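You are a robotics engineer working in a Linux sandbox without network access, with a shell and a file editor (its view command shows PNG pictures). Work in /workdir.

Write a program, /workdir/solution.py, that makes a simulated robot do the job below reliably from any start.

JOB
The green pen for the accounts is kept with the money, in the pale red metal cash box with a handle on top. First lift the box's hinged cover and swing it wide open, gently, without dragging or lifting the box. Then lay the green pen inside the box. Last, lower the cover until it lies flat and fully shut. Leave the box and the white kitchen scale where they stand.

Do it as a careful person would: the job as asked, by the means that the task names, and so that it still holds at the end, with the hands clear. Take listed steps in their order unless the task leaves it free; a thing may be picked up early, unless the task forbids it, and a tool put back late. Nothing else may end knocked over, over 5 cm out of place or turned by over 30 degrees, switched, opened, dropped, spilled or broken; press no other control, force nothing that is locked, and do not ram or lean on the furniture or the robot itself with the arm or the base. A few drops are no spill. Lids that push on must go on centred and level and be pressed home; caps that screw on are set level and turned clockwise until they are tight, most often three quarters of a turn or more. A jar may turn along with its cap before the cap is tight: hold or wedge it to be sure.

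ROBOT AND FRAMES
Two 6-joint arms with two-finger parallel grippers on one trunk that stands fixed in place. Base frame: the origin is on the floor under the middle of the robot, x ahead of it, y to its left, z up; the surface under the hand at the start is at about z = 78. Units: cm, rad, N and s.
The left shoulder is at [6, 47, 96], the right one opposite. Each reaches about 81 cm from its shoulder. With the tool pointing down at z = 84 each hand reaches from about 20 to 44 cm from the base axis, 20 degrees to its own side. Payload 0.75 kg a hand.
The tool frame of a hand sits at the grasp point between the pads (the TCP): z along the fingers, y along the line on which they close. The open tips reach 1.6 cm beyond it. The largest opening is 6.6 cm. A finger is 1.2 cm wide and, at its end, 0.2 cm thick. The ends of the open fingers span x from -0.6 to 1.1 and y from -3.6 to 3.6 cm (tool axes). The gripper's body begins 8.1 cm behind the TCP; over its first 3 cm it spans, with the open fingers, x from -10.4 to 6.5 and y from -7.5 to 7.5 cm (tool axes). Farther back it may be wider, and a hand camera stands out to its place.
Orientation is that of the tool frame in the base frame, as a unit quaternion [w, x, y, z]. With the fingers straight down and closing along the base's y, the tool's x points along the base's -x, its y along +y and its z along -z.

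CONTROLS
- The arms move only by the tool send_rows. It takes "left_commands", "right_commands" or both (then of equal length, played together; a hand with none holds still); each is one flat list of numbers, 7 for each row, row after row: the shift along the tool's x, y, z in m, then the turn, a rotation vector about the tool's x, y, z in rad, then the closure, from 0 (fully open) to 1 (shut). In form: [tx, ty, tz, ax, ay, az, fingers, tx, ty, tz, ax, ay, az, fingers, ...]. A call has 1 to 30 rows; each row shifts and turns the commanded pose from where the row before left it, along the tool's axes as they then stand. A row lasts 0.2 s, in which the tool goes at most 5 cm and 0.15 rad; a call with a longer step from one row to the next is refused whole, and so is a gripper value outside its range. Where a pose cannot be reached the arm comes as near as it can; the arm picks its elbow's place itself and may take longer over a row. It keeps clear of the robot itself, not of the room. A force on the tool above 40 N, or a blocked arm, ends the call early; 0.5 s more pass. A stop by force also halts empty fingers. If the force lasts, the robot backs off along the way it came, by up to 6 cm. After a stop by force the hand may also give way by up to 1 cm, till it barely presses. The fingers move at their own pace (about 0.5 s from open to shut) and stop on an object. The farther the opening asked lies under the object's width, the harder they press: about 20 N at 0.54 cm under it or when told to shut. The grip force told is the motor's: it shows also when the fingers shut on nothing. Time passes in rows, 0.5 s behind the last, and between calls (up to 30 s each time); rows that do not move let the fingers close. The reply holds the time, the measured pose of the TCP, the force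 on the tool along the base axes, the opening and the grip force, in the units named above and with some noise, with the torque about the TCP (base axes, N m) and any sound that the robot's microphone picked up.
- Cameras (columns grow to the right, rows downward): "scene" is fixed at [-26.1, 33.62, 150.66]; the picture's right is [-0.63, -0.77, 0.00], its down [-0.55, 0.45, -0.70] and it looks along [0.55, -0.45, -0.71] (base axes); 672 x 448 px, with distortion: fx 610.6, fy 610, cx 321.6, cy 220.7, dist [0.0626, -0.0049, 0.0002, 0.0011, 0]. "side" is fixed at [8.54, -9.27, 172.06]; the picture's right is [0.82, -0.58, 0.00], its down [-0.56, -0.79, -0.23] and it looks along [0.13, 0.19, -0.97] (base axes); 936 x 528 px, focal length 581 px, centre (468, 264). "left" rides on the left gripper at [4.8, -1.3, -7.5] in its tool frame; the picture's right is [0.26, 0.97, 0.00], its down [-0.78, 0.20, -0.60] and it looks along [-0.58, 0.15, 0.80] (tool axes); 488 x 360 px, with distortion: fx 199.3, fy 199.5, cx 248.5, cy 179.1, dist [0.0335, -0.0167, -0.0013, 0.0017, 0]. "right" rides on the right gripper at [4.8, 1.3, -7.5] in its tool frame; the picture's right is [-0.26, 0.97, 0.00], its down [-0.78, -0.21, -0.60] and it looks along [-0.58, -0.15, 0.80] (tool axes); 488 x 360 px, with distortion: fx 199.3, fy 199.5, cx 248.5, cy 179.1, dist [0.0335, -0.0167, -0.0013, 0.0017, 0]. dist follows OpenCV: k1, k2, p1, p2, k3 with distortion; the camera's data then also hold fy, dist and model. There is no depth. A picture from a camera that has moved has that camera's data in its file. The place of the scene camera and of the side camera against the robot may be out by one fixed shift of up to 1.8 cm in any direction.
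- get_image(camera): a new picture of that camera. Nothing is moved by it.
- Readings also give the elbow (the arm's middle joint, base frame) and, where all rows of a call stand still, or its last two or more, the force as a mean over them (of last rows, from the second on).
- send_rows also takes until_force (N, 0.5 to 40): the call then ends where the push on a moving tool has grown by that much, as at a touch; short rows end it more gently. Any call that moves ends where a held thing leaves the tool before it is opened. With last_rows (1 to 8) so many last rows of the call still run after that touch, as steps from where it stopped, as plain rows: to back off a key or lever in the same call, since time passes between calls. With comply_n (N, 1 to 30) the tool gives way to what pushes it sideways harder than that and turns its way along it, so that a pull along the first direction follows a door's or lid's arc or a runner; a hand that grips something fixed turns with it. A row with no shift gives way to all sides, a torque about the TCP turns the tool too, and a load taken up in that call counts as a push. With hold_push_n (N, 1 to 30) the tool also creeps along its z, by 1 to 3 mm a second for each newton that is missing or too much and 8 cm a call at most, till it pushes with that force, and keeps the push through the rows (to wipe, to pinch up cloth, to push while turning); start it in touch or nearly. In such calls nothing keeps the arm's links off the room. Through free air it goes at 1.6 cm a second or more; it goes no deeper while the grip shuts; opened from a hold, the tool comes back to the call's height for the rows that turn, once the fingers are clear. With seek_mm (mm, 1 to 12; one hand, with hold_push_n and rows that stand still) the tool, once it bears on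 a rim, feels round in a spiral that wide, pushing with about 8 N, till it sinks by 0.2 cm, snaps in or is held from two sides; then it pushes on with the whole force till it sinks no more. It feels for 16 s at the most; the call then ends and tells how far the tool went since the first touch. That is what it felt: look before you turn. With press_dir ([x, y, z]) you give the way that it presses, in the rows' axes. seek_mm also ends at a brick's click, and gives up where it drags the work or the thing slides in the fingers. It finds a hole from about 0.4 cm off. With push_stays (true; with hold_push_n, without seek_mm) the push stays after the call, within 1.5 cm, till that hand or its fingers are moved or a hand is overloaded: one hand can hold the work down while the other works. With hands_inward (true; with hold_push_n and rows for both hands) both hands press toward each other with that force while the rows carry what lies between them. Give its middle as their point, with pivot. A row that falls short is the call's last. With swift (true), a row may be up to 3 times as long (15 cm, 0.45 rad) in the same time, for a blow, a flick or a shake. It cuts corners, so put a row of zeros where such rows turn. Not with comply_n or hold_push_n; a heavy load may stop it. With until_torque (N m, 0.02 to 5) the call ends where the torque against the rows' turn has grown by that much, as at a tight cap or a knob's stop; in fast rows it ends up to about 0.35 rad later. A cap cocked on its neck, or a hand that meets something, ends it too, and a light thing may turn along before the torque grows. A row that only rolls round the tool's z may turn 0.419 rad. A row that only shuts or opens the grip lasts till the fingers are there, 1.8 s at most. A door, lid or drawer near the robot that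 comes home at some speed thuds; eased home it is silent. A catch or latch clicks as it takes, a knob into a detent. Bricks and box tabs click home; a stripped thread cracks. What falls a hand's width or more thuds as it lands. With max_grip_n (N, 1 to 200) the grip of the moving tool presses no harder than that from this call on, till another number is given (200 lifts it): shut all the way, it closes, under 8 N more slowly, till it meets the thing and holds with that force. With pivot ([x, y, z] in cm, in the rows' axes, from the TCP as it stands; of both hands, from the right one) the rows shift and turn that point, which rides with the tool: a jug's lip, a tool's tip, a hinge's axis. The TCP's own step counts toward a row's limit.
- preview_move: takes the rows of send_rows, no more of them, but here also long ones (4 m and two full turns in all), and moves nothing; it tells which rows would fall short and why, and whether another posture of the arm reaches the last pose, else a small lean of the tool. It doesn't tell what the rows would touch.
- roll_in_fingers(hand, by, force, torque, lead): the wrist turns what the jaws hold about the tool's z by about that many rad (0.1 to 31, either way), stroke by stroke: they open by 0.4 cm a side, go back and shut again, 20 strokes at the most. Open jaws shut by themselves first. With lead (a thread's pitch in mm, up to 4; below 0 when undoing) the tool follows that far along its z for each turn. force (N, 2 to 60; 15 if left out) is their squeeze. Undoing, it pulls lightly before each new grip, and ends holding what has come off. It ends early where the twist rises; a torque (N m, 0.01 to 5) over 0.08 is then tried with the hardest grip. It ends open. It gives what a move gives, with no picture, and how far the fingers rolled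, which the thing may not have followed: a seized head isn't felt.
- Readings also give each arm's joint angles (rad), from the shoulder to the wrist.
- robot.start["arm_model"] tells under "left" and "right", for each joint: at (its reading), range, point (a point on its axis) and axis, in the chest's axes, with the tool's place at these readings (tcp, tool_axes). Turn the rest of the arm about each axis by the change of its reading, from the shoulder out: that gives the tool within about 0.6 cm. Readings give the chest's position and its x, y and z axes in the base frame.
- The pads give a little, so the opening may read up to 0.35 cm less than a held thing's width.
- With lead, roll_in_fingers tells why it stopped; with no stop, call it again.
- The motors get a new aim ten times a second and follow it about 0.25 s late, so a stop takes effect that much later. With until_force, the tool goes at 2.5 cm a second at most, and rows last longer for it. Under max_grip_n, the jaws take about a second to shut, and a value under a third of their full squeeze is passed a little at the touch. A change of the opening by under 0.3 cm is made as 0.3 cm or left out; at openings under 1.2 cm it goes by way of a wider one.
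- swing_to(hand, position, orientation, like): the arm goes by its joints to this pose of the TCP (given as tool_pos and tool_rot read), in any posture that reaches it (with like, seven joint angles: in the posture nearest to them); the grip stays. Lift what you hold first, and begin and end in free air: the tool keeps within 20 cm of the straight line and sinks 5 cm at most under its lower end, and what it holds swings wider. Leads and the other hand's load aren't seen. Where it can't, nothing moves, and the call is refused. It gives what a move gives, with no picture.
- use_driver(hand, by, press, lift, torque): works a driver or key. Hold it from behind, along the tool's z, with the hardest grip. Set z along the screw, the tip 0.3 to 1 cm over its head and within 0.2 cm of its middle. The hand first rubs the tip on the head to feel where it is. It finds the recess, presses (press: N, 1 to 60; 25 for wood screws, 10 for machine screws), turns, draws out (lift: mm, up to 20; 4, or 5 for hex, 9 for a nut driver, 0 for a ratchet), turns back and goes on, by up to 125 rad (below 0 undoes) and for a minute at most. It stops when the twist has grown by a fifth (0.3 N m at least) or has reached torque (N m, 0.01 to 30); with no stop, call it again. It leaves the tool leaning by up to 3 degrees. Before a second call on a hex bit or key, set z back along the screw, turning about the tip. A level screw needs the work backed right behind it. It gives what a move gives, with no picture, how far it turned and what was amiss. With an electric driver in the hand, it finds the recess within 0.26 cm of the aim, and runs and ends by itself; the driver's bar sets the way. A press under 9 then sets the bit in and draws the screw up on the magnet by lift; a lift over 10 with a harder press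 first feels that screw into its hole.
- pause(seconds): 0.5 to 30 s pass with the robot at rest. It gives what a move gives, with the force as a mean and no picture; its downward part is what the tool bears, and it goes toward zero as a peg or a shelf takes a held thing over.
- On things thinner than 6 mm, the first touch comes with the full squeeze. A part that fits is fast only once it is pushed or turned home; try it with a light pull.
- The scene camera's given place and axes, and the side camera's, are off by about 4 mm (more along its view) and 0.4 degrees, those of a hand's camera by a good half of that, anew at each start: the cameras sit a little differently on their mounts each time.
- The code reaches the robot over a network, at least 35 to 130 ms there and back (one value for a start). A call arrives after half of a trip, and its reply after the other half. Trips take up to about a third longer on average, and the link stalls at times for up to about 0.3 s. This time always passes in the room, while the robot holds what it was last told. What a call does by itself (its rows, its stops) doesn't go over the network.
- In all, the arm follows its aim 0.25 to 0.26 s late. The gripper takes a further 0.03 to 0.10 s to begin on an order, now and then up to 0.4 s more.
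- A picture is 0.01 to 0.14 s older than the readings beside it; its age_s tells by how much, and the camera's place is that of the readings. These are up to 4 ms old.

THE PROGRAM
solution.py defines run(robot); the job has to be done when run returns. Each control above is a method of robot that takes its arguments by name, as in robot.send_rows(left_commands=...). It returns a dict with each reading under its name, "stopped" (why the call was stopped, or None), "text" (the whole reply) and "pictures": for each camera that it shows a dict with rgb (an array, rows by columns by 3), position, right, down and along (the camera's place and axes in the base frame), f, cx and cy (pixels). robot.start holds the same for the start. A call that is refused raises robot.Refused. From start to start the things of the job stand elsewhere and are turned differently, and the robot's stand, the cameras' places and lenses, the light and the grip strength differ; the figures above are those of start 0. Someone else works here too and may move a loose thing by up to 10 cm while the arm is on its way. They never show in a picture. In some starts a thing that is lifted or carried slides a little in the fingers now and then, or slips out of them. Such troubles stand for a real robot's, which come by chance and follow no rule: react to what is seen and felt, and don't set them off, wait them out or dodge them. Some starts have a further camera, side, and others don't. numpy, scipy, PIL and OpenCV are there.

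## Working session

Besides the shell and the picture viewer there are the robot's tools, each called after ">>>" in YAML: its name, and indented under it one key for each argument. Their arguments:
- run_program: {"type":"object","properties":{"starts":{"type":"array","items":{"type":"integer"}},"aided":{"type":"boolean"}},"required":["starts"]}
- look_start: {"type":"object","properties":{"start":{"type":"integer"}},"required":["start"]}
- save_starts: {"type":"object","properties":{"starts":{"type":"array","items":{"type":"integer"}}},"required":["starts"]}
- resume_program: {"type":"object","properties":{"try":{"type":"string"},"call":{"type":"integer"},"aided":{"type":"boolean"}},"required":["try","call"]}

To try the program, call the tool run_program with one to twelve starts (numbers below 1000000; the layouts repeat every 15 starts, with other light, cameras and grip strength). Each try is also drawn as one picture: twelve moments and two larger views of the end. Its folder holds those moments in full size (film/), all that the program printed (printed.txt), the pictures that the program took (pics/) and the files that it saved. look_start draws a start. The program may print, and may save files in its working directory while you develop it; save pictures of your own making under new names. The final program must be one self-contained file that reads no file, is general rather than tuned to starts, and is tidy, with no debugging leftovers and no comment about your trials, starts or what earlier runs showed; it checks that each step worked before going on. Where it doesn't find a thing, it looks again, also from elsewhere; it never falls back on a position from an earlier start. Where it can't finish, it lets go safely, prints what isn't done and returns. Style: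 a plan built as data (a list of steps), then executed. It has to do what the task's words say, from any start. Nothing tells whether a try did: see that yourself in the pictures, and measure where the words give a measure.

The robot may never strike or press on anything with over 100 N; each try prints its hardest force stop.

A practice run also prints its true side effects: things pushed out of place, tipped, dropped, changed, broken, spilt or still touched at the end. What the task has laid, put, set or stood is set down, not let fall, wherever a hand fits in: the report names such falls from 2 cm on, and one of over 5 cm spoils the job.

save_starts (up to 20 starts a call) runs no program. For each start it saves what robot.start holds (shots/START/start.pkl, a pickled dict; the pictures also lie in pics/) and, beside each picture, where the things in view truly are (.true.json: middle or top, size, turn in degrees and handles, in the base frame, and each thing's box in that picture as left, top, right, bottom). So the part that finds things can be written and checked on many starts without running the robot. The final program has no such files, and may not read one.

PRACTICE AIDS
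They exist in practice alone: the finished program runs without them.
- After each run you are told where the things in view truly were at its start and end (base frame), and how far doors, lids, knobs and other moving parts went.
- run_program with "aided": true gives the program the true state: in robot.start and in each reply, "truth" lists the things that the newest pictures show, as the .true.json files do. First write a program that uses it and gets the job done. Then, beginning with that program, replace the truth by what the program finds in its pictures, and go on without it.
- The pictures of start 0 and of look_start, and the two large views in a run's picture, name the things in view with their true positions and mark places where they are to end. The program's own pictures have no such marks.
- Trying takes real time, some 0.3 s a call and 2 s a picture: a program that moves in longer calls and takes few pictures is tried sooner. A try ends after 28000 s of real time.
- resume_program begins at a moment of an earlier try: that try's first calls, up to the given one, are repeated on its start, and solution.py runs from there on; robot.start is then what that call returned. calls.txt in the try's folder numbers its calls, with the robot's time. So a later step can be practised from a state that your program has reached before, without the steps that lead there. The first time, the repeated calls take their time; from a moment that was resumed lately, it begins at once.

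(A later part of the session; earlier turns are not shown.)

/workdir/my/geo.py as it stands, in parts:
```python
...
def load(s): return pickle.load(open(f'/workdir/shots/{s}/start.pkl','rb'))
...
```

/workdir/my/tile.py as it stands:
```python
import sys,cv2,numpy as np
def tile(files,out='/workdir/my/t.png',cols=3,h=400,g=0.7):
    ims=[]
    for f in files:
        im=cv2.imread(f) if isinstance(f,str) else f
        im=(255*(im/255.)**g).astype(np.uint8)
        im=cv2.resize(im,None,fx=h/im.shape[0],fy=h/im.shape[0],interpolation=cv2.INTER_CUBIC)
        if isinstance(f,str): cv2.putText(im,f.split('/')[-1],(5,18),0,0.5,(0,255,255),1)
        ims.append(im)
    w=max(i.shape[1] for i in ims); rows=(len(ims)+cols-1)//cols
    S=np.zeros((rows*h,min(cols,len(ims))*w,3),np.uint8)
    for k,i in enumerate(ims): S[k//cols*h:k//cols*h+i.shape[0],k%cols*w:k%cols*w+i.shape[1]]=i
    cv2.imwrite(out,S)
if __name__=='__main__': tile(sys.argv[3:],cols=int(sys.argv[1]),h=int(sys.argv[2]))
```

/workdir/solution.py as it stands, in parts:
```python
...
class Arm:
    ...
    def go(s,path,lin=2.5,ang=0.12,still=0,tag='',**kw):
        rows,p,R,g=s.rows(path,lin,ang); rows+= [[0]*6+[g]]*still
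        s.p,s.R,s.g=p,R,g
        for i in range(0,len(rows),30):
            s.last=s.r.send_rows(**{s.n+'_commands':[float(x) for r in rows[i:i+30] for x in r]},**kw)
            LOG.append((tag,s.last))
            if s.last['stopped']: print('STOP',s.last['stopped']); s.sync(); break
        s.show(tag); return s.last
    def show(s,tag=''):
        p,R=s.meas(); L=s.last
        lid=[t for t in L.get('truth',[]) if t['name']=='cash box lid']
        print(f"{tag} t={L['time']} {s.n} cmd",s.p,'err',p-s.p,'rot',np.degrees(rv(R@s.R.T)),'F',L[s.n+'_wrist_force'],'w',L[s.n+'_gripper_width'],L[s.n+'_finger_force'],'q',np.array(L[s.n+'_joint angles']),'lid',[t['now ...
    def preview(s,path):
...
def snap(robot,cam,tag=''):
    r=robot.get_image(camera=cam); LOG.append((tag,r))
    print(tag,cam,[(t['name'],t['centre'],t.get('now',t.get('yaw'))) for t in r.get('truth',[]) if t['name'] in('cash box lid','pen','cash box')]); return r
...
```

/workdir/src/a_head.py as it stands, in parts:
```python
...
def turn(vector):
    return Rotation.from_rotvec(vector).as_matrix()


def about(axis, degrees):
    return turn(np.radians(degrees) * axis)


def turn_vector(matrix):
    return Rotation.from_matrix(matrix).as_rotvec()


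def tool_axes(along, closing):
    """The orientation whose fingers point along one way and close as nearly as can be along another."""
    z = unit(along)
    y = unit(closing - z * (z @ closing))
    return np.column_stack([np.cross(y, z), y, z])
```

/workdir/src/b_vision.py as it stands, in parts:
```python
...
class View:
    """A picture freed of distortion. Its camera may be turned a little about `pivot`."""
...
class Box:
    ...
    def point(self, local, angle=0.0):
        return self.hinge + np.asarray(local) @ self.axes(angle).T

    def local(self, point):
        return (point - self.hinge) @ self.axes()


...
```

```bash
cd /workdir; cat > src/d_hand.py <<'E'


# ---------------------------------------------------------------- moving a hand

WIDEST = 6.6
FINGER_TIPS = 1.6
ROW_TURN = 0.12


class Trouble(Exception):
    """A step did not go as it should."""


@dataclass
class Pose:
    position: np.ndarray
    axes: np.ndarray

    def shifted(self, by):
        return Pose(self.position + by, self.axes)

    def backed(self, distance):
        return self.shifted(-distance * self.axes[:, 2])


class Hand:
    """One arm. Its joints are soft, so it keeps the commanded pose (`aim`) beside the measured one."""

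    def __init__(self, robot, name, readings):
        self.robot, self.name, self.readings = robot, name, readings
        self.aim = self.pose
        self.closure = 0.0

    @property
    def pose(self):
        w, x, y, z = self.readings[f"{self.name}_tool_rot"]
        return Pose(np.array(self.readings[f"{self.name}_tool_pos"]), Rotation.from_quat([x, y, z, w]).as_matrix())

    @property
    def width(self):
        return self.readings[f"{self.name}_gripper_width"]

    def view(self):
        picture = self.robot.get_image(camera=self.name)["pictures"][self.name]
        return View(picture, self.pose.position)

    def take_in(self, reply):
        self.readings.update(reply)
        if reply["stopped"]:
            self.aim = self.pose
            raise Trouble(f"the {self.name} arm was stopped: {reply['stopped']}")

    def send(self, rows, **options):
        for first in range(0, len(rows), 30):
            commands = [float(value) for row in rows[first:first + 30] for value in row]
            self.take_in(self.robot.send_rows(**{f"{self.name}_commands": commands}, **options))

    def move(self, *path, pace=2.5, width=None, **options):
        """Commands the poses in turn, at `pace` cm a row."""
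        if width is not None:
            self.closure = 1 - width / WIDEST
        rows = []
        for goal in path:
            shift, twist = goal.position - self.aim.position, turn_vector(self.aim.axes.T @ goal.axes)
            count = int(max(np.linalg.norm(shift) / pace, np.linalg.norm(twist) / ROW_TURN)) + 1
            for row in range(count):
                axes = self.aim.axes @ turn(twist * row / count)
                rows.append([*(shift @ axes / count / 100), *(twist / count), self.closure])
            self.aim = goal
        self.send(rows, **options)

    def follow(self, *path, pace=1.0, **options):
        """Moves through the poses, allowing for how far the hand now trails its aim."""
        lead, twist = self.aim.position - self.pose.position, self.aim.axes @ self.pose.axes.T
        self.move(*(Pose(goal.position + lead, twist @ goal.axes) for goal in path), pace=pace, **options)

    def miss(self, goal):
        return np.linalg.norm(goal.position - self.pose.position)

    def settle(self, goal, tolerance=0.15, tries=5):
        for _ in range(tries):
            if self.miss(goal) > tolerance:
                self.follow(goal)
        if self.miss(goal) > 1.5:
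            raise Trouble(f"the {self.name} hand cannot get to its place")

    def reach(self, *path, tolerance=0.15, **options):
        self.move(*path, **options)
        self.settle(path[-1], tolerance)

    def swing(self, goal, like):
        """Goes by the joints, to change the arm's posture."""
        x, y, z, w = map(float, Rotation.from_matrix(goal.axes).as_quat())
        self.aim = goal
        self.take_in(self.robot.swing_to(hand=self.name, position=goal.position.tolist(),
                                         orientation=[w, x, y, z], like=list(like)))

    def open(self, width, rows=3):
        """Eases the fingers to this opening."""
        closures = np.linspace(1 - self.width / WIDEST, 1 - width / WIDEST, rows + 1)[1:].clip(0, 1)
        self.closure = closures[-1]
        self.send([[0] * 6 + [closure] for closure in closures])

    def grip(self, force):
        self.closure = 1.0
        self.send([[0] * 6 + [1.0]] * 4, max_grip_n=force)
E
cat > src/e_poses.py <<'E'


# ---------------------------------------------------------------- where the hands go

HANDOVER = 28.0
WIDE_OPEN = 100.0
HANDLE_TILT = 25.0
HANDLE_OPENING = 2.8
FORK_OPENING = 4.6
EASY_REACH = 53.0
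WRIST_TO_TCP = 20.0
LEFT_SHOULDER = np.array([6.0, 47.0, 96.0])
LEFT_REST = Pose(np.array([14.0, 28.0, 104.0]), tool_axes(-Z, X))
RIGHT_REST = Pose(np.array([18.0, -27.0, 104.0]), tool_axes(-Z, -X + Y))
LEVEL_POSTURE = (0.8, 0.2, 0.0, 2.2, 0.0, -0.7, -1.0)
UPRIGHT_POSTURE = (1.0, -0.1, 0.0, 1.7, 0.0, 1.5, 0.2)

# For each angle of the cover: the forking hand's place in the cover's frame, its pitch and its roll.
FORK_HEADING = 55.0
FORK_ANGLES = (28.0, 60.0, 93.0)
FORK_TABLE = ((-9.8, -9.6, 0.6, 19.0, 0.0),
              (-8.5, -9.15, 0.4, 9.0, -10.0),
              (-7.3, -8.6, 0.2, 1.0, -22.0))


def handle_pose(box, angle):
    """The left hand on the handle, tilted clear of the cabinet and leaning as far as its reach needs."""
    upright = box.axes() @ about(Y, -HANDLE_TILT) @ tool_axes(-Z, X)
    for lean in range(0, 36, 2):
        axes = upright @ about(Y, -lean)
        wrist = box.point(HANDLE, HANDOVER) - WRIST_TO_TCP * axes[:, 2]
        if np.linalg.norm(wrist - LEFT_SHOULDER) < EASY_REACH:
            break
    return Pose(box.point(HANDLE, angle), axes).backed(0.5)


def fork_pose(box, angle):
    """The right hand with the cover's right edge loosely between its fingers."""
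    *place, pitch, roll = (np.interp(angle, FORK_ANGLES, column) for column in zip(*FORK_TABLE))
    along = about(Z, FORK_HEADING) @ about(Y, pitch) @ X
    axes = tool_axes(along, -about(Y, angle) @ Z) @ about(Z, roll)
    return Pose(box.point(place, angle), box.axes() @ axes)
E
cat > my/dev1.py <<'E'


import pickle
np.set_printoptions(precision=2,suppress=True,linewidth=200)
LOG=[]
def thing(rep,name):
    for t in rep.get('truth',[]):
        if t['name']==name: return t
class Spy:
    def __init__(s,robot): s.r=robot; s.start=robot.start; s.tag=''; s.n=0; s.readings=dict(robot.start)
    def __getattr__(s,name):
        f=getattr(s.r,name)
        def g(**kw):
            rep=f(**kw); s.n+=1; s.readings.update(rep)
            LOG.append((s.n,s.tag,name,{k:v for k,v in kw.items() if 'commands' not in k},dict(s.readings) if name=='get_image' else {k:v for k,v in rep.items()}))
            if 'heard' in rep['text'] or rep['stopped'] or 'short' in rep['text']: print('!!',s.n,s.tag,rep['text'][:300].replace('\n',' | '),[l for l in rep['text'].split('\n') if 'heard' in l])
            return rep
        return g
def show(h,tag):
    L=h.readings; lid=thing(L,'cash box lid'); b=thing(L,'cash box')
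    print(f"{h.robot.n} {tag} t={L['time']} {h.name[0]} p",h.pose.position,'lag',h.pose.position-h.aim.position,'F',L[h.name+'_wrist_force'],'w',h.width,'q',np.array(L[h.name+'_joint angles'])[[3,4,5,6]],'lid',lid and lid['now'],'box',b and (b['centre'],b['yaw']))
    h.robot.tag=tag
def true_box(robot):
    r=robot.get_image(camera='scene'); lid=thing(r,'cash box lid') or thing(robot.start,'cash box lid'); b=thing(r,'cash box')
    return Box(np.array(lid['pivot']),(b['yaw']+90) if b else 0,lid['now'])
def cover_angle(box,point):
    x,_,z=box.local(point); return np.degrees(np.arctan2(z,-x)-np.arctan2(HANDLE[2],-HANDLE[0]))
def run(robot):
    robot=Spy(robot)
    try: go(robot)
    except Trouble as e: print('TROUBLE',e)
    finally: pickle.dump(LOG,open('log.pkl','wb'))
def swing_handle(L,box,goal):
    for i in range(25):
        bar=L.pose.backed(-0.5).position; now=cover_angle(box,bar)
        if abs(goal-now)<1.5: break
        L.follow(handle_pose(box,now+np.clip(goal-now,-4,4)))
        show(L,f'arc{now:.1f}')
def go(robot):
    rd=dict(robot.start); L=Hand(robot,'left',rd); R=Hand(robot,'right',rd)
    for h,rest in((R,RIGHT_REST),(L,LEFT_REST)):
        h.move(h.pose.shifted((16-h.pose.position[0])*X),rest,pace=3.5); show(h,'rest')
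    box=true_box(robot); robot.get_image(camera='side'); L.view(); R.view()
    hp=handle_pose(box,0)
    L.move(hp.backed(14).shifted(3*Y),width=WIDEST); show(L,'far'); L.view()
    L.reach(hp.backed(4)); show(L,'near'); L.view()
    box=true_box(robot); hp=handle_pose(box,0)
    L.follow(hp.backed(2),width=HANDLE_OPENING);L.settle(hp); show(L,'at'); L.view()
    L.grip(6); show(L,'grip')
    swing_handle(L,box,HANDOVER); L.view()
    fp=fork_pose(box,HANDOVER)
    R.swing(fp.backed(16).shifted(4*Z),LEVEL_POSTURE); show(R,'swung'); R.view()
    R.reach(fp.backed(6),width=FORK_OPENING); show(R,'before'); R.view()
    R.follow(fp); R.settle(fp,0.25); show(R,'forked'); R.view(); robot.get_image(camera='scene')
    L.open(2.4); show(L,'let go')
    L.move(L.aim.backed(10),LEFT_REST); show(L,'away')
    for a in np.linspace(HANDOVER,96,8)[1:]:
        R.follow(fork_pose(box,a)); show(R,f'fork{a:.0f}')
    R.view()
    R.open(WIDEST); show(R,'opened')
    R.follow(fork_pose(box,97).backed(6)); show(R,'out'); R.view()
    R.move(fork_pose(box,97).backed(14)); show(R,'out2'); R.view()
    R.swing(RIGHT_REST,UPRIGHT_POSTURE); show(R,'rest'); R.view()
    robot.get_image(camera='scene'); robot.get_image(camera='side')
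    R.move(Pose(box.point([-15,-8,10]),about(Y,-25)@tool_axes(-Z,-X))); show(R,'over'); R.view()
E
cat src/*.py my/dev1.py > solution.py; python3 -c "import solution"
```

```text
(no output)
```

>>> run_program:
  starts: [9]
  aided: true

```text
start 9: the program crashed; ended at 42 s after 42 calls; force stops 0; side effects: cash box lid is still touched; cash box lid does not stay where it was left; picture: runs/006_start9/film.png
truly, at the start (base frame, cm): cash box lid middle [34.9, 6.5, 84.7], turned to -0.0 degrees (shut 0.0, open 100.0); pen middle [24.8, -18.7, 78.5], turned 101.0 degrees; coriander drawer middle [48.2, -6.1, 102.4], slid to 0.0 (shut 0.0, open 11.3); cardamom drawer middle [48.2, -6.1, 111.9], slid to 0.0 (shut 0.0, open 11.3); cumin drawer middle [48.2, 6.2, 102.4], slid to 0.0 (shut 0.0, open 11.3); cloves drawer middle [48.2, 6.2, 111.9], slid to 0.0 (shut 0.0, open 11.3); turmeric drawer middle [48.2, 18.5, 102.4], slid to 0.0 (shut 0.0, open 11.3); curry powder drawer middle [48.2, 18.5, 111.9], slid to 0.0 (shut 0.0, open 11.3); pepper drawer middle [48.2, -18.4, 102.4], slid to 0.0 (shut 0.0, open 11.3); fenugreek drawer middle [48.2, -18.4, 111.9], slid to 0.0 (shut 0.0, open 11.3); dried anchovies drawer middle [48.2, -6.1, 121.4], slid to 0.0 (shut 0.0, open 11.3); sugar drawer middle [48.2, 6.2, 121.4], slid to 0.0 (shut 0.0, open 11.3); salt drawer middle [48.2, 18.5, 121.4], slid to 0.0 (shut 0.0, open 11.3); peanuts drawer middle [48.2, -18.4, 121.4], slid to 0.0 (shut 0.0, open 11.3); cash box middle [35.0, 6.5, 81.0], turned -90.0 degrees; sesame drawer middle [48.2, -6.1, 130.9], slid to 0.0 (shut 0.0, open 11.3)
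truly, at the end (base frame, cm): cash box lid middle [35.5, 6.4, 88.6], turned to 33.5 degrees (shut 0.0, open 100.0); pen middle [24.8, -18.7, 78.5], turned 101.0 degrees; cash box middle [34.1, 6.4, 81.0], turned -88.0 degrees; coin middle [33.7, 6.8, 78.5], turned -78.0 degrees; coin middle [33.6, 3.6, 78.5], turned -82.0 degrees; coin middle [29.9, 6.6, 78.5], turned -82.0 degrees; coin middle [37.1, 7.0, 78.5], turned -90.0 degrees; coin middle [33.4, 10.2, 78.5], turned -78.0 degrees; coin middle [30.2, 3.3, 78.5], turned -86.0 degrees; coin middle [30.1, -0.1, 78.5], turned -84.0 degrees; coin middle [29.8, 9.9, 78.5], turned -84.0 degrees; coin middle [34.0, 0.0, 78.5], turned -78.0 degrees; coin middle [37.0, 10.2, 78.5], turned -81.0 degrees; coin middle [33.3, 13.2, 78.5], turned -85.0 degrees; coin middle [37.4, 0.3, 78.5], turned -86.0 degrees; coin middle [29.9, 13.2, 78.5], turned -80.0 degrees
truly, parts that move: cash box lid turns from 0 (shut) to 100 (open) degrees: -0 at the start, -0 to 33.5 on the way, 33.5 at the end; coriander drawer slides from 0 (shut) to 113 (open) mm: 0 at the start, 0 to 0 on the way, 0 at the end; cardamom drawer slides from 0 (shut) to 113 (open) mm: 0 at the start, 0 to 0 on the way, 0 at the end; cumin drawer slides from 0 (shut) to 113 (open) mm: 0 at the start, 0 to 0 on the way, 0 at the end; cloves drawer slides from 0 (shut) to 113 (open) mm: 0 at the start, 0 to 0 on the way, 0 at the end; turmeric drawer slides from 0 (shut) to 113 (open) mm: 0 at the start, 0 to 0 on the way, 0 at the end; curry powder drawer slides from 0 (shut) to 113 (open) mm: 0 at the start, 0 to 0 on the way, 0 at the end; pepper drawer slides from 0 (shut) to 113 (open) mm: 0 at the start, 0 to 0 on the way, 0 at the end
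 6.55 88.52] lag [-0.39  0.42 -1.83] F [1.2, -4.5, -8.1] w 0.73 q [ 1.66 -0.49  0.98 -0.12] lid 3.0 box ([34.7, 6.5, 81.0], -90.0)
27 arc2.3 t=27.2 l p [30.86  6.52 89.24] lag [-0.27  0.44 -1.9 ] F [0.9, 0.1, -11.0] w 0.55 q [ 1.66 -0.49  0.98 -0.13] lid 7.6 box ([34.7, 6.4, 81.0], -90.0)
28 arc6.2 t=28.6 l p [31.23  6.48 90.01] lag [-0.14  0.42 -1.95] F [0.8, 1.1, -12.1] w 0.57 q [ 1.65 -0.49  0.98 -0.14] lid 11.7 box ([34.7, 6.4, 81.0], -89.0)
29 arc10.3 t=29.5 l p [31.52  6.44 90.66] lag [-0.14  0.36 -2.11] F [0.2, -1.0, -12.4] w 0.57 q [ 1.62 -0.48  1.01 -0.16] lid 15.3 box ([34.6, 6.4, 81.0], -89.0)
30 arc13.7 t=30.3 l p [31.94  6.41 91.36] lag [-0.1   0.27 -2.16] F [1.5, -1.4, -13.7] w 0.57 q [ 1.6  -0.47  1.03 -0.19] lid 19.2 box ([34.6, 6.4, 81.0], -89.0)
31 arc17.6 t=31.1 l p [32.34  6.49 92.14] lag [-0.15  0.26 -2.1 ] F [2.1, -3.0, -12.9] w 0.57 q [ 1.58 -0.46  1.04 -0.21] lid 23.9 box ([34.4, 6.4, 81.0], -89.0)
32 arc21.7 t=31.9 l p [32.91  6.49 92.79] lag [-0.19  0.25 -2.04] F [0.9, -0.3, -12.6] w 0.57 q [ 1.56 -0.46  1.06 -0.23] lid 28.1 box ([34.4, 6.4, 81.0], -89.0)
33 arc25.7 t=32.8 l p [33.34  6.49 93.21] lag [-0.14  0.24 -1.92] F [0.4, 1.9, -12.4] w 0.57 q [ 1.55 -0.45  1.07 -0.24] lid 30.9 box ([34.4, 6.4, 81.0], -89.0)
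35 swung t=35.9 r p [ 25.05 -15.47  98.47] lag [-0.    0.02  0.03] F [2.3, -0.4, 8.2] w 6.6 q [ 2.66  0.28 -0.46 -1.38] lid 32.0 box ([34.3, 6.4, 81.0], -89.0)
Traceback (most recent call last):
  File "solution.py", line 516, in run
    try: go(robot)
         ~~^^^^^^^
  File "solution.py", line 539, in go
    R.reach(fp.backed(6),width=FORK_OPENING); show(R,'before'); R.view()
                                              ~~~~^^^^^^^^^^^^
  File "solution.py", line 507, in show
    print(f"{h.robot.n} {tag} t={L['time']} {h.name[0]} p",h.pose.position,'lag',h.pose.position-h.aim.position,'F',L[h.name+'_wrist_force'],'w',h.width,'q',np.array(L[h.name+'_joint angles'])[[3,4,5,6]],'lid',lid and lid['now'],'box',b and (b['centre'],b['yaw']))
                                                                                                                                                                                                                                                  ~^^^^^^^^^^
KeyError: 'centre'
```

```bash
cd /workdir; cat runs/006_start9/printed.txt | cut -c1-220 | head -40; cat runs/006_start9/calls.txt | head -8; python3 -c "
import pickle
L=pickle.load(open('runs/006_start9/log.pkl','rb'))
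print([t for t in L[-1][4]['truth'] if t['name'] in ('cash box','coin')][:3]); print(L[-1][4]['text'])"; cd runs/006_start9/pics; ls *.png; python3 /workdir/my/tile.py 3 400 $(ls *.png | grep -v ^000)
```

```text
1 rest t=2.9 r p [ 17.94 -26.59 103.82] lag [-0.06  0.41 -0.18] F [5.5, 10.6, 5.6] w 6.6 q [2.05 0.   1.5  0.26] lid -0.0 box ([35.0, 6.5, 81.0], -90.0)
2 rest t=7.1 l p [ 14.07  27.77 103.88] lag [ 0.07 -0.23 -0.12] F [3.4, -11.5, 3.3] w 6.6 q [ 2.12 -0.    1.52 -0.39] lid -0.0 box ([35.0, 6.5, 81.0], -90.0)
7 far t=10.1 l p [ 24.25   9.8  100.93] lag [-0.12  0.3   0.19] F [-2.8, 12.3, -2.3] w 6.6 q [ 1.67 -0.44  1.28 -0.15] lid -0.0 box ([35.0, 6.5, 81.0], -90.0)
13 near t=15.2 l p [28.67  6.52 91.64] lag [ 0.12 -0.35  0.5 ] F [2.3, -0.9, 3.8] w 6.6 q [ 1.66 -0.48  1.04 -0.11] lid -0.0 box ([35.0, 6.5, 81.0], -90.0)
21 at t=21.0 l p [30.25  6.6  87.88] lag [ 0.04  0.14 -0.02] F [0.9, -1.6, -0.2] w 2.81 q [ 1.68 -0.5   0.95 -0.1 ] lid -0.0 box ([35.0, 6.5, 81.0], -90.0)
23 grip t=23.9 l p [30.44  6.62 87.94] lag [0.23 0.16 0.04] F [1.5, 2.5, 0.3] w 0.75 q [ 1.68 -0.51  0.95 -0.1 ] lid -0.0 box ([34.9, 6.5, 81.0], -90.0)
24 arc-0.3 t=24.8 l p [30.34  6.62 88.08] lag [ 0.03  0.28 -0.68] F [0.0, 6.7, -7.3] w 0.75 q [ 1.67 -0.5   0.96 -0.11] lid 0.6 box ([34.8, 6.5, 81.0], -90.0)
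25 arc0.2 t=25.6 l p [30.35  6.59 88.29] lag [-0.19  0.37 -1.28] F [0.8, 0.1, -6.3] w 0.73 q [ 1.66 -0.49  0.97 -0.12] lid 1.8 box ([34.7, 6.5, 81.0], -90.0)
26 arc1.1 t=26.4 l p [30.45  6.55 88.52] lag [-0.39  0.42 -1.83] F [1.2, -4.5, -8.1] w 0.73 q [ 1.66 -0.49  0.98 -0.12] lid 3.0 box ([34.7, 6.5, 81.0], -90.0)
27 arc2.3 t=27.2 l p [30.86  6.52 89.24] lag [-0.27  0.44 -1.9 ] F [0.9, 0.1, -11.0] w 0.55 q [ 1.66 -0.49  0.98 -0.13] lid 7.6 box ([34.7, 6.4, 81.0], -90.0)
28 arc6.2 t=28.6 l p [31.23  6.48 90.01] lag [-0.14  0.42 -1.95] F [0.8, 1.1, -12.1] w 0.57 q [ 1.65 -0.49  0.98 -0.14] lid 11.7 box ([34.7, 6.4, 81.0], -89.0)
29 arc10.3 t=29.5 l p [31.52  6.44 90.66] lag [-0.14  0.36 -2.11] F [0.2, -1.0, -12.4] w 0.57 q [ 1.62 -0.48  1.01 -0.16] lid 15.3 box ([34.6, 6.4, 81.0], -89.0)
30 arc13.7 t=30.3 l p [31.94  6.41 91.36] lag [-0.1   0.27 -2.16] F [1.5, -1.4, -13.7] w 0.57 q [ 1.6  -0.47  1.03 -0.19] lid 19.2 box ([34.6, 6.4, 81.0], -89.0)
31 arc17.6 t=31.1 l p [32.34  6.49 92.14] lag [-0.15  0.26 -2.1 ] F [2.1, -3.0, -12.9] w 0.57 q [ 1.58 -0.46  1.04 -0.21] lid 23.9 box ([34.4, 6.4, 81.0], -89.0)
32 arc21.7 t=31.9 l p [32.91  6.49 92.79] lag [-0.19  0.25 -2.04] F [0.9, -0.3, -12.6] w 0.57 q [ 1.56 -0.46  1.06 -0.23] lid 28.1 box ([34.4, 6.4, 81.0], -89.0)
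33 arc25.7 t=32.8 l p [33.34  6.49 93.21] lag [-0.14  0.24 -1.92] F [0.4, 1.9, -12.4] w 0.57 q [ 1.55 -0.45  1.07 -0.24] lid 30.9 box ([34.4, 6.4, 81.0], -89.0)
35 swung t=35.9 r p [ 25.05 -15.47  98.47] lag [-0.    0.02  0.03] F [2.3, -0.4, 8.2] w 6.6 q [ 2.66  0.28 -0.46 -1.38] lid 32.0 box ([34.3, 6.4, 81.0], -89.0)
Traceback (most recent call last):
  File "solution.py", line 516, in run
    try: go(robot)
         ~~^^^^^^^
  File "solution.py", line 539, in go
    R.reach(fp.backed(6),width=FORK_OPENING); show(R,'before'); R.view()
                                              ~~~~^^^^^^^^^^^^
  File "solution.py", line 507, in show
    print(f"{h.robot.n} {tag} t={L['time']} {h.name[0]} p",h.pose.position,'lag',h.pose.position-h.aim.position,'F',L[h.name+'_wrist_force'],'w',h.width,'q',np.array(L[h.name+'_joint angles'])[[3,4,5,6]],'lid',lid and li
                                                                                                                                                                                                                            
KeyError: 'centre'
1 2.9 s send_rows
2 7.1 s send_rows
3 7.2 s get_image
4 7.3 s get_image
5 7.5 s get_image
6 7.6 s get_image
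7 10.1 s send_rows
8 10.2 s get_image
[{'name': 'cash box', 'top': [34.1, 6.4, 78.3], 'size': [17.0, 11.0], 'yaw': -88.0}, {'name': 'cash box', 'centre': [34.1, 6.4, 81.0], 'size': [20.0, 14.0, 6.0], 'yaw': -88.0, 'tilt': 0, 'foot_top_z': [78.0, 84.0]}, {'name': 'coin', 'centre': [33.7, 6.8, 78.5], 'size': [2.3, 2.3, 0.2], 'yaw': -78.0, 'tilt': 0, 'foot_top_z': [78.4, 78.6]}]
time: 41.9
left_tool_pos: [33.48, 6.45, 93.55]
left_tool_rot: [0.157, 0.688, 0.692, 0.152]
left_wrist_force: [2.9, -3.5, -9.1]
left_torque: [-0.1, -0.13, -0.12]
left_gripper_width: 0.57
left_finger_force: 6.6
left_joint angles: [1.133, 0.372, 0.0, 1.543, -0.452, 1.07, -0.244]
left_elbow: [13.01, 32.12, 121.8]
right_tool_pos: [30.6, -7.66, 91.39]
right_tool_rot: [-0.579, 0.711, -0.394, 0.063]
right_wrist_force: [6.9, 9.3, -11.1]
right_torque: [0.25, -0.26, 0.04]
right_gripper_width: 4.6
right_finger_force: 0.0
right_joint angles: [1.051, 0.23, 0.0, 2.391, 0.134, -0.726, -1.244]
right_elbow: [12.29, -36.01, 123.91]
right joints allow a turn about the tool's z of: [4.189, -1.745]
chest position: [-0.0, 0.01, 95.99]
chest axes: [[1.0, 0.0, -0.0001], [0.0, 1.0, 0.0], [0.0001, 0.0, 1.0]]
000_left.png
000_right.png
000_scene.png
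000_side.png
004_scene.png
005_side.png
006_left.png
007_right.png
009_left.png
016_left.png
017_scene.png
025_left.png
039_left.png
041_right.png
```

View /workdir/my/t.png

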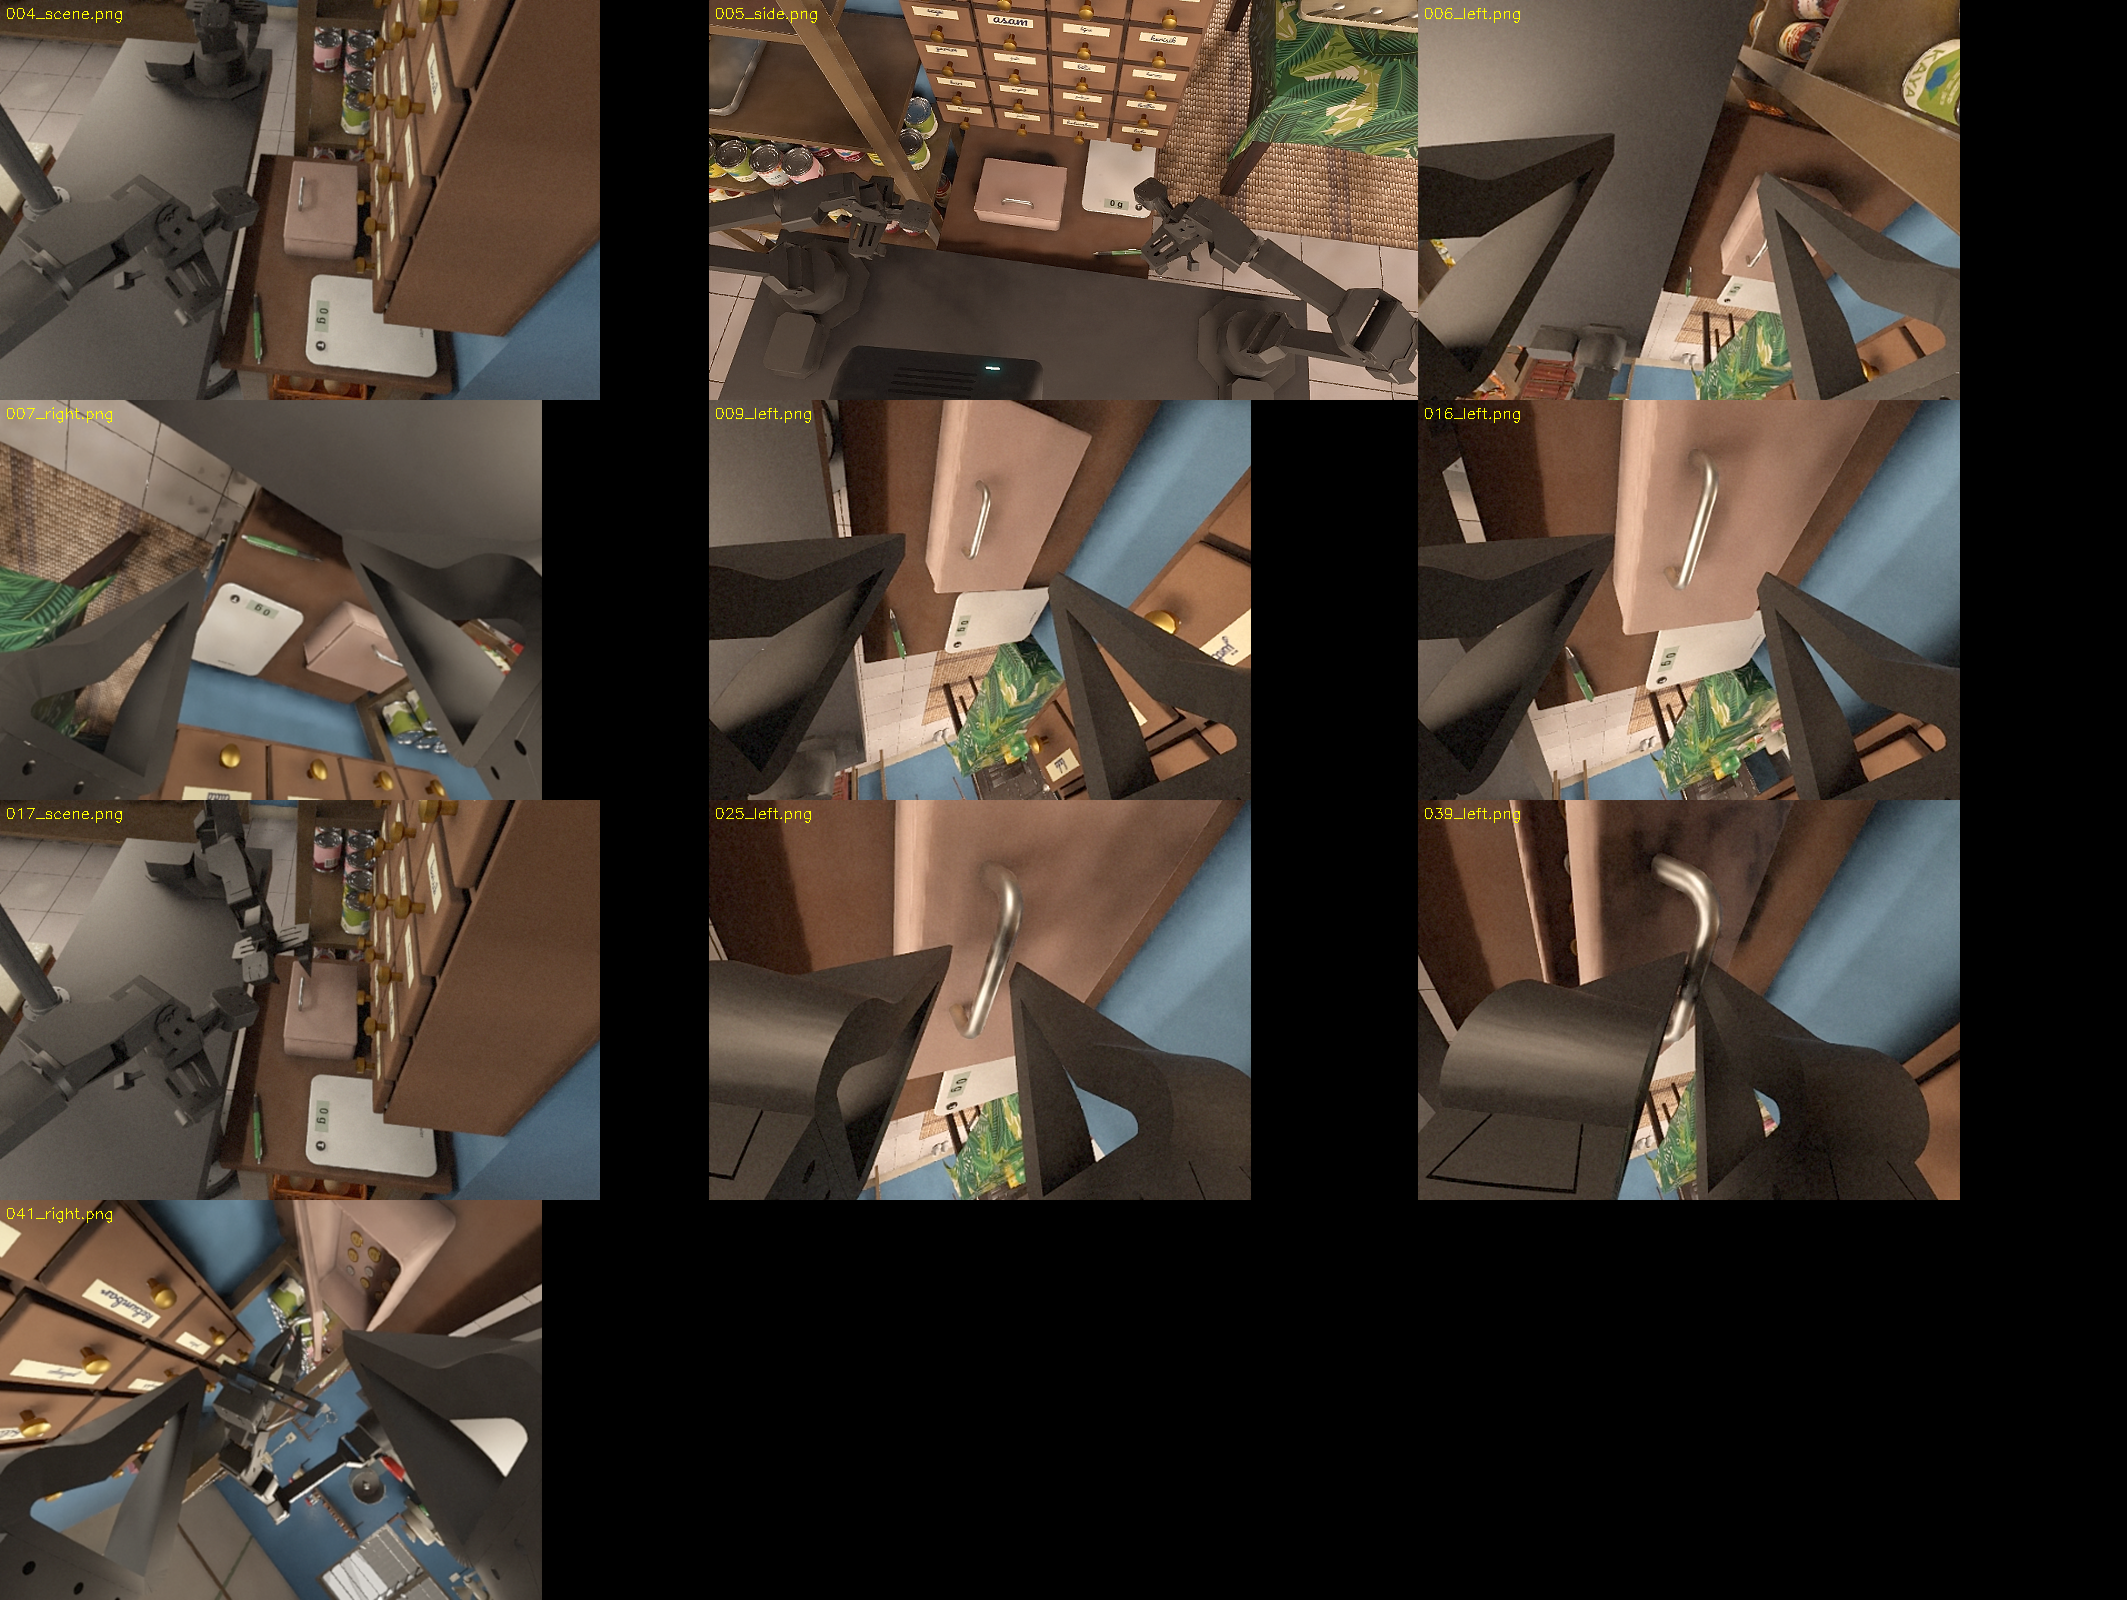

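```bash
cd /workdir; python3 - <<'E'
s=open('my/dev1.py').read()
s=s.replace("if t['name']==name: return t","if t['name']==name and 'centre' in t: return t")
s=s.replace("""    L.grip(6); show(L,'grip')
    swing_handle(L,box,HANDOVER); L.view()
""","""    L.grip(6); show(L,'grip')
    lb=replace(box,hinge=box.hinge+L.pose.position-hp.position)
    swing_handle(L,lb,HANDOVER); L.relax(); show(L,'relaxed'); L.view()
""")
s=s.replace("        show(L,f'arc{now:.1f}')\n","    show(L,f'arc{now:.1f}')\n")
open('my/dev1.py','w').write(s)
s=open('src/d_hand.py').read()
s=s.replace("    def miss(self","""    def relax(self):
        \"\"\"Brings the aim back to where the hand rests without creeping.\"\"\"
        self.move(self.pose.shifted(SAG * Z))

    def miss(self""").replace("ROW_TURN = 0.12\n","ROW_TURN = 0.12\nSAG = 0.7\n")
open('src/d_hand.py','w').write(s)
E
cat src/*.py my/dev1.py > solution.py
```

```text
(no output)
```

>>> run_program:
  starts: [9]
  aided: true

```text
start 9: the program ran to its end; ended at 72 s after 69 calls; force stops 0; side effects: none; picture: runs/007_start9/film.png
truly, at the start (base frame, cm): cash box lid middle [34.9, 6.5, 84.7], turned to -0.0 degrees (shut 0.0, open 100.0); pen middle [24.8, -18.7, 78.5], turned 101.0 degrees; coriander drawer middle [48.2, -6.1, 102.4], slid to 0.0 (shut 0.0, open 11.3); cardamom drawer middle [48.2, -6.1, 111.9], slid to 0.0 (shut 0.0, open 11.3); cumin drawer middle [48.2, 6.2, 102.4], slid to 0.0 (shut 0.0, open 11.3); cloves drawer middle [48.2, 6.2, 111.9], slid to 0.0 (shut 0.0, open 11.3); turmeric drawer middle [48.2, 18.5, 102.4], slid to 0.0 (shut 0.0, open 11.3); curry powder drawer middle [48.2, 18.5, 111.9], slid to 0.0 (shut 0.0, open 11.3); pepper drawer middle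 [48.2, -18.4, 102.4], slid to 0.0 (shut 0.0, open 11.3); fenugreek drawer middle [48.2, -18.4, 111.9], slid to 0.0 (shut 0.0, open 11.3); dried anchovies drawer middle [48.2, -6.1, 121.4], slid to 0.0 (shut 0.0, open 11.3); sugar drawer middle [48.2, 6.2, 121.4], slid to 0.0 (shut 0.0, open 11.3); salt drawer middle [48.2, 18.5, 121.4], slid to 0.0 (shut 0.0, open 11.3); peanuts drawer middle [48.2, -18.4, 121.4], slid to 0.0 (shut 0.0, open 11.3); cash box middle [35.0, 6.5, 81.0], turned -90.0 degrees; sesame drawer middle [48.2, -6.1, 130.9], slid to 0.0 (shut 0.0, open 11.3)
truly, at the end (base frame, cm): cash box lid middle [42.8, 7.3, 91.4], turned to 88.6 degrees (shut 0.0, open 100.0); pen middle [24.8, -18.7, 78.5], turned 101.0 degrees; cash box top [35.3, 6.7, 78.3], turned -85.0 degrees; coin middle [31.7, 0.1, 78.5], turned -81.0 degrees; coin middle [31.6, 3.5, 78.5], turned -83.0 degrees; coin middle [35.5, 0.4, 78.5], turned -75.0 degrees; coin middle [31.1, 6.7, 78.5], turned -80.0 degrees; coin middle [35.0, 3.9, 78.5], turned -79.0 degrees; cash box middle [35.3, 6.7, 81.0], turned -85.0 degrees; coin middle [34.9, 7.1, 78.5], turned -75.0 degrees; coin middle [30.9, 10.1, 78.5], turned -81.0 degrees; coin middle [39.0, 0.8, 78.5], turned -83.0 degrees; coin middle [38.4, 4.0, 78.5], turned -92.0 degrees; coin middle [34.4, 10.5, 78.5], turned -75.0 degrees; coin middle [38.3, 7.5, 78.5], turned -87.0 degrees; coin middle [30.8, 13.4, 78.5], turned -77.0 degrees
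truly, parts that move: cash box lid turns from 0 (shut) to 100 (open) degrees: -0 at the start, -0 to 88.6 on the way, 88.6 at the end; coriander drawer slides from 0 (shut) to 113 (open) mm: 0 at the start, 0 to 0 on the way, 0 at the end; cardamom drawer slides from 0 (shut) to 113 (open) mm: 0 at the start, 0 to 0 on the way, 0 at the end; cumin drawer slides from 0 (shut) to 113 (open) mm: 0 at the start, 0 to 0 on the way, 0 at the end; cloves drawer slides from 0 (shut) to 113 (open) mm: 0 at the start, 0 to 0 on the way, 0 at the end; turmeric drawer slides from 0 (shut) to 113 (open) mm: 0 at the start, 0 to 0 on the way, 0 at the end; curry powder drawer slides from 0 (shut) to 113 (open) mm: 0 at the start, 0 to 0 on the way, 0 at the end; pepper drawer slides from 0 (shut) to 113 (open) mm: 0 at the start, 0 to 0 on the way, 0 at the end
11 -1.57] F [6.2, 9.0, -10.3] w 4.6 q [ 2.4   0.14 -0.73 -1.25] lid 30.9 box ([34.6, 6.7, 81.0], -89.0)
46 forked t=45.7 r p [33.76 -3.05 89.25] lag [-0.43 -0.41 -0.62] F [-7.2, -9.6, 4.6] w 4.6 q [ 2.18  0.1  -0.69 -1.23] lid 31.0 box ([34.6, 6.7, 81.0], -89.0)
49 let go t=47.7 l p [33.31  6.7  93.24] lag [-0.2   0.05 -0.41] F [-3.8, 8.0, -4.9] w 2.42 q [ 1.54 -0.45  1.08 -0.26] lid 25.8 box ([34.6, 6.7, 81.0], -89.0)
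50 away t=51.3 l p [ 14.2   27.56 103.97] lag [ 0.2  -0.44 -0.03] F [3.1, -10.1, 3.8] w 2.42 q [ 2.11 -0.01  1.52 -0.39] lid 22.5 box ([34.6, 6.7, 81.0], -89.0)
51 fork38 t=52.4 r p [34.62 -3.01 89.75] lag [-0.74 -0.35 -1.22] F [-8.8, -10.0, 4.8] w 4.65 q [ 2.17  0.07 -0.71 -1.14] lid 27.9 box ([34.7, 6.7, 81.0], -88.0)
52 fork47 t=53.6 r p [36.36 -2.8  91.11] lag [-0.73 -0.33 -1.16] F [-9.2, -9.6, 5.0] w 4.63 q [ 2.14  0.02 -0.77 -1.01] lid 42.7 box ([34.9, 6.7, 81.0], -88.0)
53 fork57 t=54.6 r p [37.86 -2.53 91.59] lag [-0.65 -0.17 -1.14] F [-8.6, -10.6, 5.7] w 4.63 q [ 2.1  -0.02 -0.83 -0.88] lid 51.1 box ([35.2, 6.7, 81.0], -86.0)
54 fork67 t=55.8 r p [39.31 -2.48 91.96] lag [-0.53 -0.11 -1.01] F [-10.4, -8.2, 6.5] w 4.63 q [ 2.07 -0.07 -0.87 -0.72] lid 61.0 box ([35.3, 6.7, 81.0], -85.0)
55 fork77 t=56.8 r p [40.51 -2.44 91.86] lag [-0.57 -0.18 -1.  ] F [-9.3, -9.4, 7.2] w 4.63 q [ 2.04 -0.08 -0.92 -0.57] lid 69.1 box ([35.3, 6.7, 81.0], -85.0)
56 fork86 t=57.8 r p [41.87 -2.12 91.73] lag [-0.55 -0.09 -0.91] F [-8.6, -8.6, 7.4] w 4.6 q [ 2.   -0.11 -0.95 -0.39] lid 79.5 box ([35.3, 6.7, 81.0], -85.0)
57 fork96 t=58.9 r p [43.07 -2.17 91.45] lag [-0.55 -0.16 -0.8 ] F [-9.1, -7.3, 7.3] w 4.63 q [ 1.96 -0.15 -0.99 -0.19] lid 88.5 box ([35.3, 6.7, 81.0], -85.0)
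59 opened t=61.3 r p [43.08 -2.18 91.44] lag [-0.54 -0.17 -0.81] F [1.9, 1.1, -0.7] w 6.6 q [ 1.96 -0.15 -0.99 -0.19] lid 88.6 box ([35.3, 6.7, 81.0], -85.0)
60 out t=63.1 r p [40.22 -6.85 90.11] lag [-0.06 -0.   -2.13] F [7.8, 9.5, -11.1] w 6.6 q [ 2.17 -0.16 -1.12 -0.18] lid 88.6 box ([35.3, 6.7, 81.0], -85.0)
62 out2 t=64.7 r p [ 35.11 -13.49  90.04] lag [-0.05  0.08 -1.53] F [5.6, 8.1, -12.4] w 6.6 q [ 2.48 -0.19 -1.31 -0.2 ] lid 88.6 box ([35.3, 6.7, 81.0], -85.0)
64 rest t=68.8 r p [ 18.05 -27.13 103.11] lag [ 0.05 -0.13 -0.89] F [-0.1, -0.5, -8.2] w 6.6 q [ 2.06 -0.    1.5   0.24] lid 88.6 box ([35.3, 6.7, 81.0], -85.0)
68 over t=72.2 r p [26.89 -2.01 93.56] lag [-0.21 -0.51 -0.54] F [-4.8, -15.6, -2.1] w 6.6 q [ 1.42 -0.44  1.21 -0.13] lid 88.6 box ([35.3, 6.7, 81.0], -85.0)
```

```bash
cd /workdir; d=$(ls -d runs/* | tail -1); echo $d; cut -c1-200 $d/printed.txt
```

```text
runs/007_start9
1 rest t=3.0 r p [ 17.94 -26.68 103.81] lag [-0.06  0.32 -0.19] F [4.8, 10.2, 4.6] w 6.6 q [ 2.05 -0.    1.5   0.26] lid -0.0 box ([35.0, 6.5, 81.0], -90.0)
2 rest t=7.3 l p [ 14.04  27.77 103.91] lag [ 0.04 -0.23 -0.09] F [3.3, -11.4, 3.6] w 6.6 q [ 2.12 -0.    1.52 -0.39] lid -0.0 box ([35.0, 6.5, 81.0], -90.0)
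7 far t=10.3 l p [ 24.28   9.83 100.96] lag [-0.09  0.33  0.22] F [-3.0, 12.2, -2.4] w 6.6 q [ 1.67 -0.44  1.28 -0.15] lid -0.0 box ([35.0, 6.5, 81.0], -90.0)
14 near t=16.3 l p [28.53  6.53 91.45] lag [-0.02 -0.03  0.1 ] F [0.0, 0.4, 2.2] w 6.6 q [ 1.66 -0.48  1.04 -0.11] lid -0.0 box ([35.0, 6.5, 81.0], -90.0)
22 at t=22.2 l p [30.19  6.65 87.64] lag [-0.03  0.2  -0.63] F [-2.5, 5.1, -4.3] w 2.81 q [ 1.68 -0.5   0.95 -0.1 ] lid -0.0 box ([35.0, 6.5, 81.0], -90.0)
24 grip t=25.1 l p [30.44  6.67 87.79] lag [ 0.22  0.22 -0.48] F [1.4, 2.8, -0.6] w 0.57 q [ 1.68 -0.51  0.95 -0.1 ] lid 0.2 box ([34.8, 6.5, 81.0], -90.0)
33 arc28.6 t=32.6 l p [33.51  6.65 92.95] lag [-0.32  0.   -1.77] F [0.3, -1.3, -12.0] w 0.6 q [ 1.56 -0.45  1.06 -0.24] lid 29.1 box ([34.8, 6.5, 81.0], -90.0)
34 relaxed t=33.4 l p [33.55  6.81 93.18] lag [ 0.04  0.16 -0.47] F [-2.3, 8.5, -6.4] w 0.57 q [ 1.55 -0.45  1.08 -0.26] lid 30.5 box ([34.6, 6.7, 81.0], -89.0)
36 swung t=36.6 r p [ 25.03 -15.48  98.41] lag [-0.02  0.01 -0.03] F [1.9, 0.3, 8.8] w 6.6 q [ 2.66  0.28 -0.47 -1.38] lid 30.7 box ([34.6, 6.7, 81.0], -89.0)
43 before t=42.5 r p [30.37 -7.8  91.17] lag [-0.09 -0.11 -1.57] F [6.2, 9.0, -10.3] w 4.6 q [ 2.4   0.14 -0.73 -1.25] lid 30.9 box ([34.6, 6.7, 81.0], -89.0)
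46 forked t=45.7 r p [33.76 -3.05 89.25] lag [-0.43 -0.41 -0.62] F [-7.2, -9.6, 4.6] w 4.6 q [ 2.18  0.1  -0.69 -1.23] lid 31.0 box ([34.6, 6.7, 81.0], -89.0)
49 let go t=47.7 l p [33.31  6.7  93.24] lag [-0.2   0.05 -0.41] F [-3.8, 8.0, -4.9] w 2.42 q [ 1.54 -0.45  1.08 -0.26] lid 25.8 box ([34.6, 6.7, 81.0], -89.0)
50 away t=51.3 l p [ 14.2   27.56 103.97] lag [ 0.2  -0.44 -0.03] F [3.1, -10.1, 3.8] w 2.42 q [ 2.11 -0.01  1.52 -0.39] lid 22.5 box ([34.6, 6.7, 81.0], -89.0)
51 fork38 t=52.4 r p [34.62 -3.01 89.75] lag [-0.74 -0.35 -1.22] F [-8.8, -10.0, 4.8] w 4.65 q [ 2.17  0.07 -0.71 -1.14] lid 27.9 box ([34.7, 6.7, 81.0], -88.0)
52 fork47 t=53.6 r p [36.36 -2.8  91.11] lag [-0.73 -0.33 -1.16] F [-9.2, -9.6, 5.0] w 4.63 q [ 2.14  0.02 -0.77 -1.01] lid 42.7 box ([34.9, 6.7, 81.0], -88.0)
53 fork57 t=54.6 r p [37.86 -2.53 91.59] lag [-0.65 -0.17 -1.14] F [-8.6, -10.6, 5.7] w 4.63 q [ 2.1  -0.02 -0.83 -0.88] lid 51.1 box ([35.2, 6.7, 81.0], -86.0)
54 fork67 t=55.8 r p [39.31 -2.48 91.96] lag [-0.53 -0.11 -1.01] F [-10.4, -8.2, 6.5] w 4.63 q [ 2.07 -0.07 -0.87 -0.72] lid 61.0 box ([35.3, 6.7, 81.0], -85.0)
55 fork77 t=56.8 r p [40.51 -2.44 91.86] lag [-0.57 -0.18 -1.  ] F [-9.3, -9.4, 7.2] w 4.63 q [ 2.04 -0.08 -0.92 -0.57] lid 69.1 box ([35.3, 6.7, 81.0], -85.0)
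56 fork86 t=57.8 r p [41.87 -2.12 91.73] lag [-0.55 -0.09 -0.91] F [-8.6, -8.6, 7.4] w 4.6 q [ 2.   -0.11 -0.95 -0.39] lid 79.5 box ([35.3, 6.7, 81.0], -85.0)
57 fork96 t=58.9 r p [43.07 -2.17 91.45] lag [-0.55 -0.16 -0.8 ] F [-9.1, -7.3, 7.3] w 4.63 q [ 1.96 -0.15 -0.99 -0.19] lid 88.5 box ([35.3, 6.7, 81.0], -85.0)
59 opened t=61.3 r p [43.08 -2.18 91.44] lag [-0.54 -0.17 -0.81] F [1.9, 1.1, -0.7] w 6.6 q [ 1.96 -0.15 -0.99 -0.19] lid 88.6 box ([35.3, 6.7, 81.0], -85.0)
60 out t=63.1 r p [40.22 -6.85 90.11] lag [-0.06 -0.   -2.13] F [7.8, 9.5, -11.1] w 6.6 q [ 2.17 -0.16 -1.12 -0.18] lid 88.6 box ([35.3, 6.7, 81.0], -85.0)
62 out2 t=64.7 r p [ 35.11 -13.49  90.04] lag [-0.05  0.08 -1.53] F [5.6, 8.1, -12.4] w 6.6 q [ 2.48 -0.19 -1.31 -0.2 ] lid 88.6 box ([35.3, 6.7, 81.0], -85.0)
64 rest t=68.8 r p [ 18.05 -27.13 103.11] lag [ 0.05 -0.13 -0.89] F [-0.1, -0.5, -8.2] w 6.6 q [ 2.06 -0.    1.5   0.24] lid 88.6 box ([35.3, 6.7, 81.0], -85.0)
68 over t=72.2 r p [26.89 -2.01 93.56] lag [-0.21 -0.51 -0.54] F [-4.8, -15.6, -2.1] w 6.6 q [ 1.42 -0.44  1.21 -0.13] lid 88.6 box ([35.3, 6.7, 81.0], -85.0)
```

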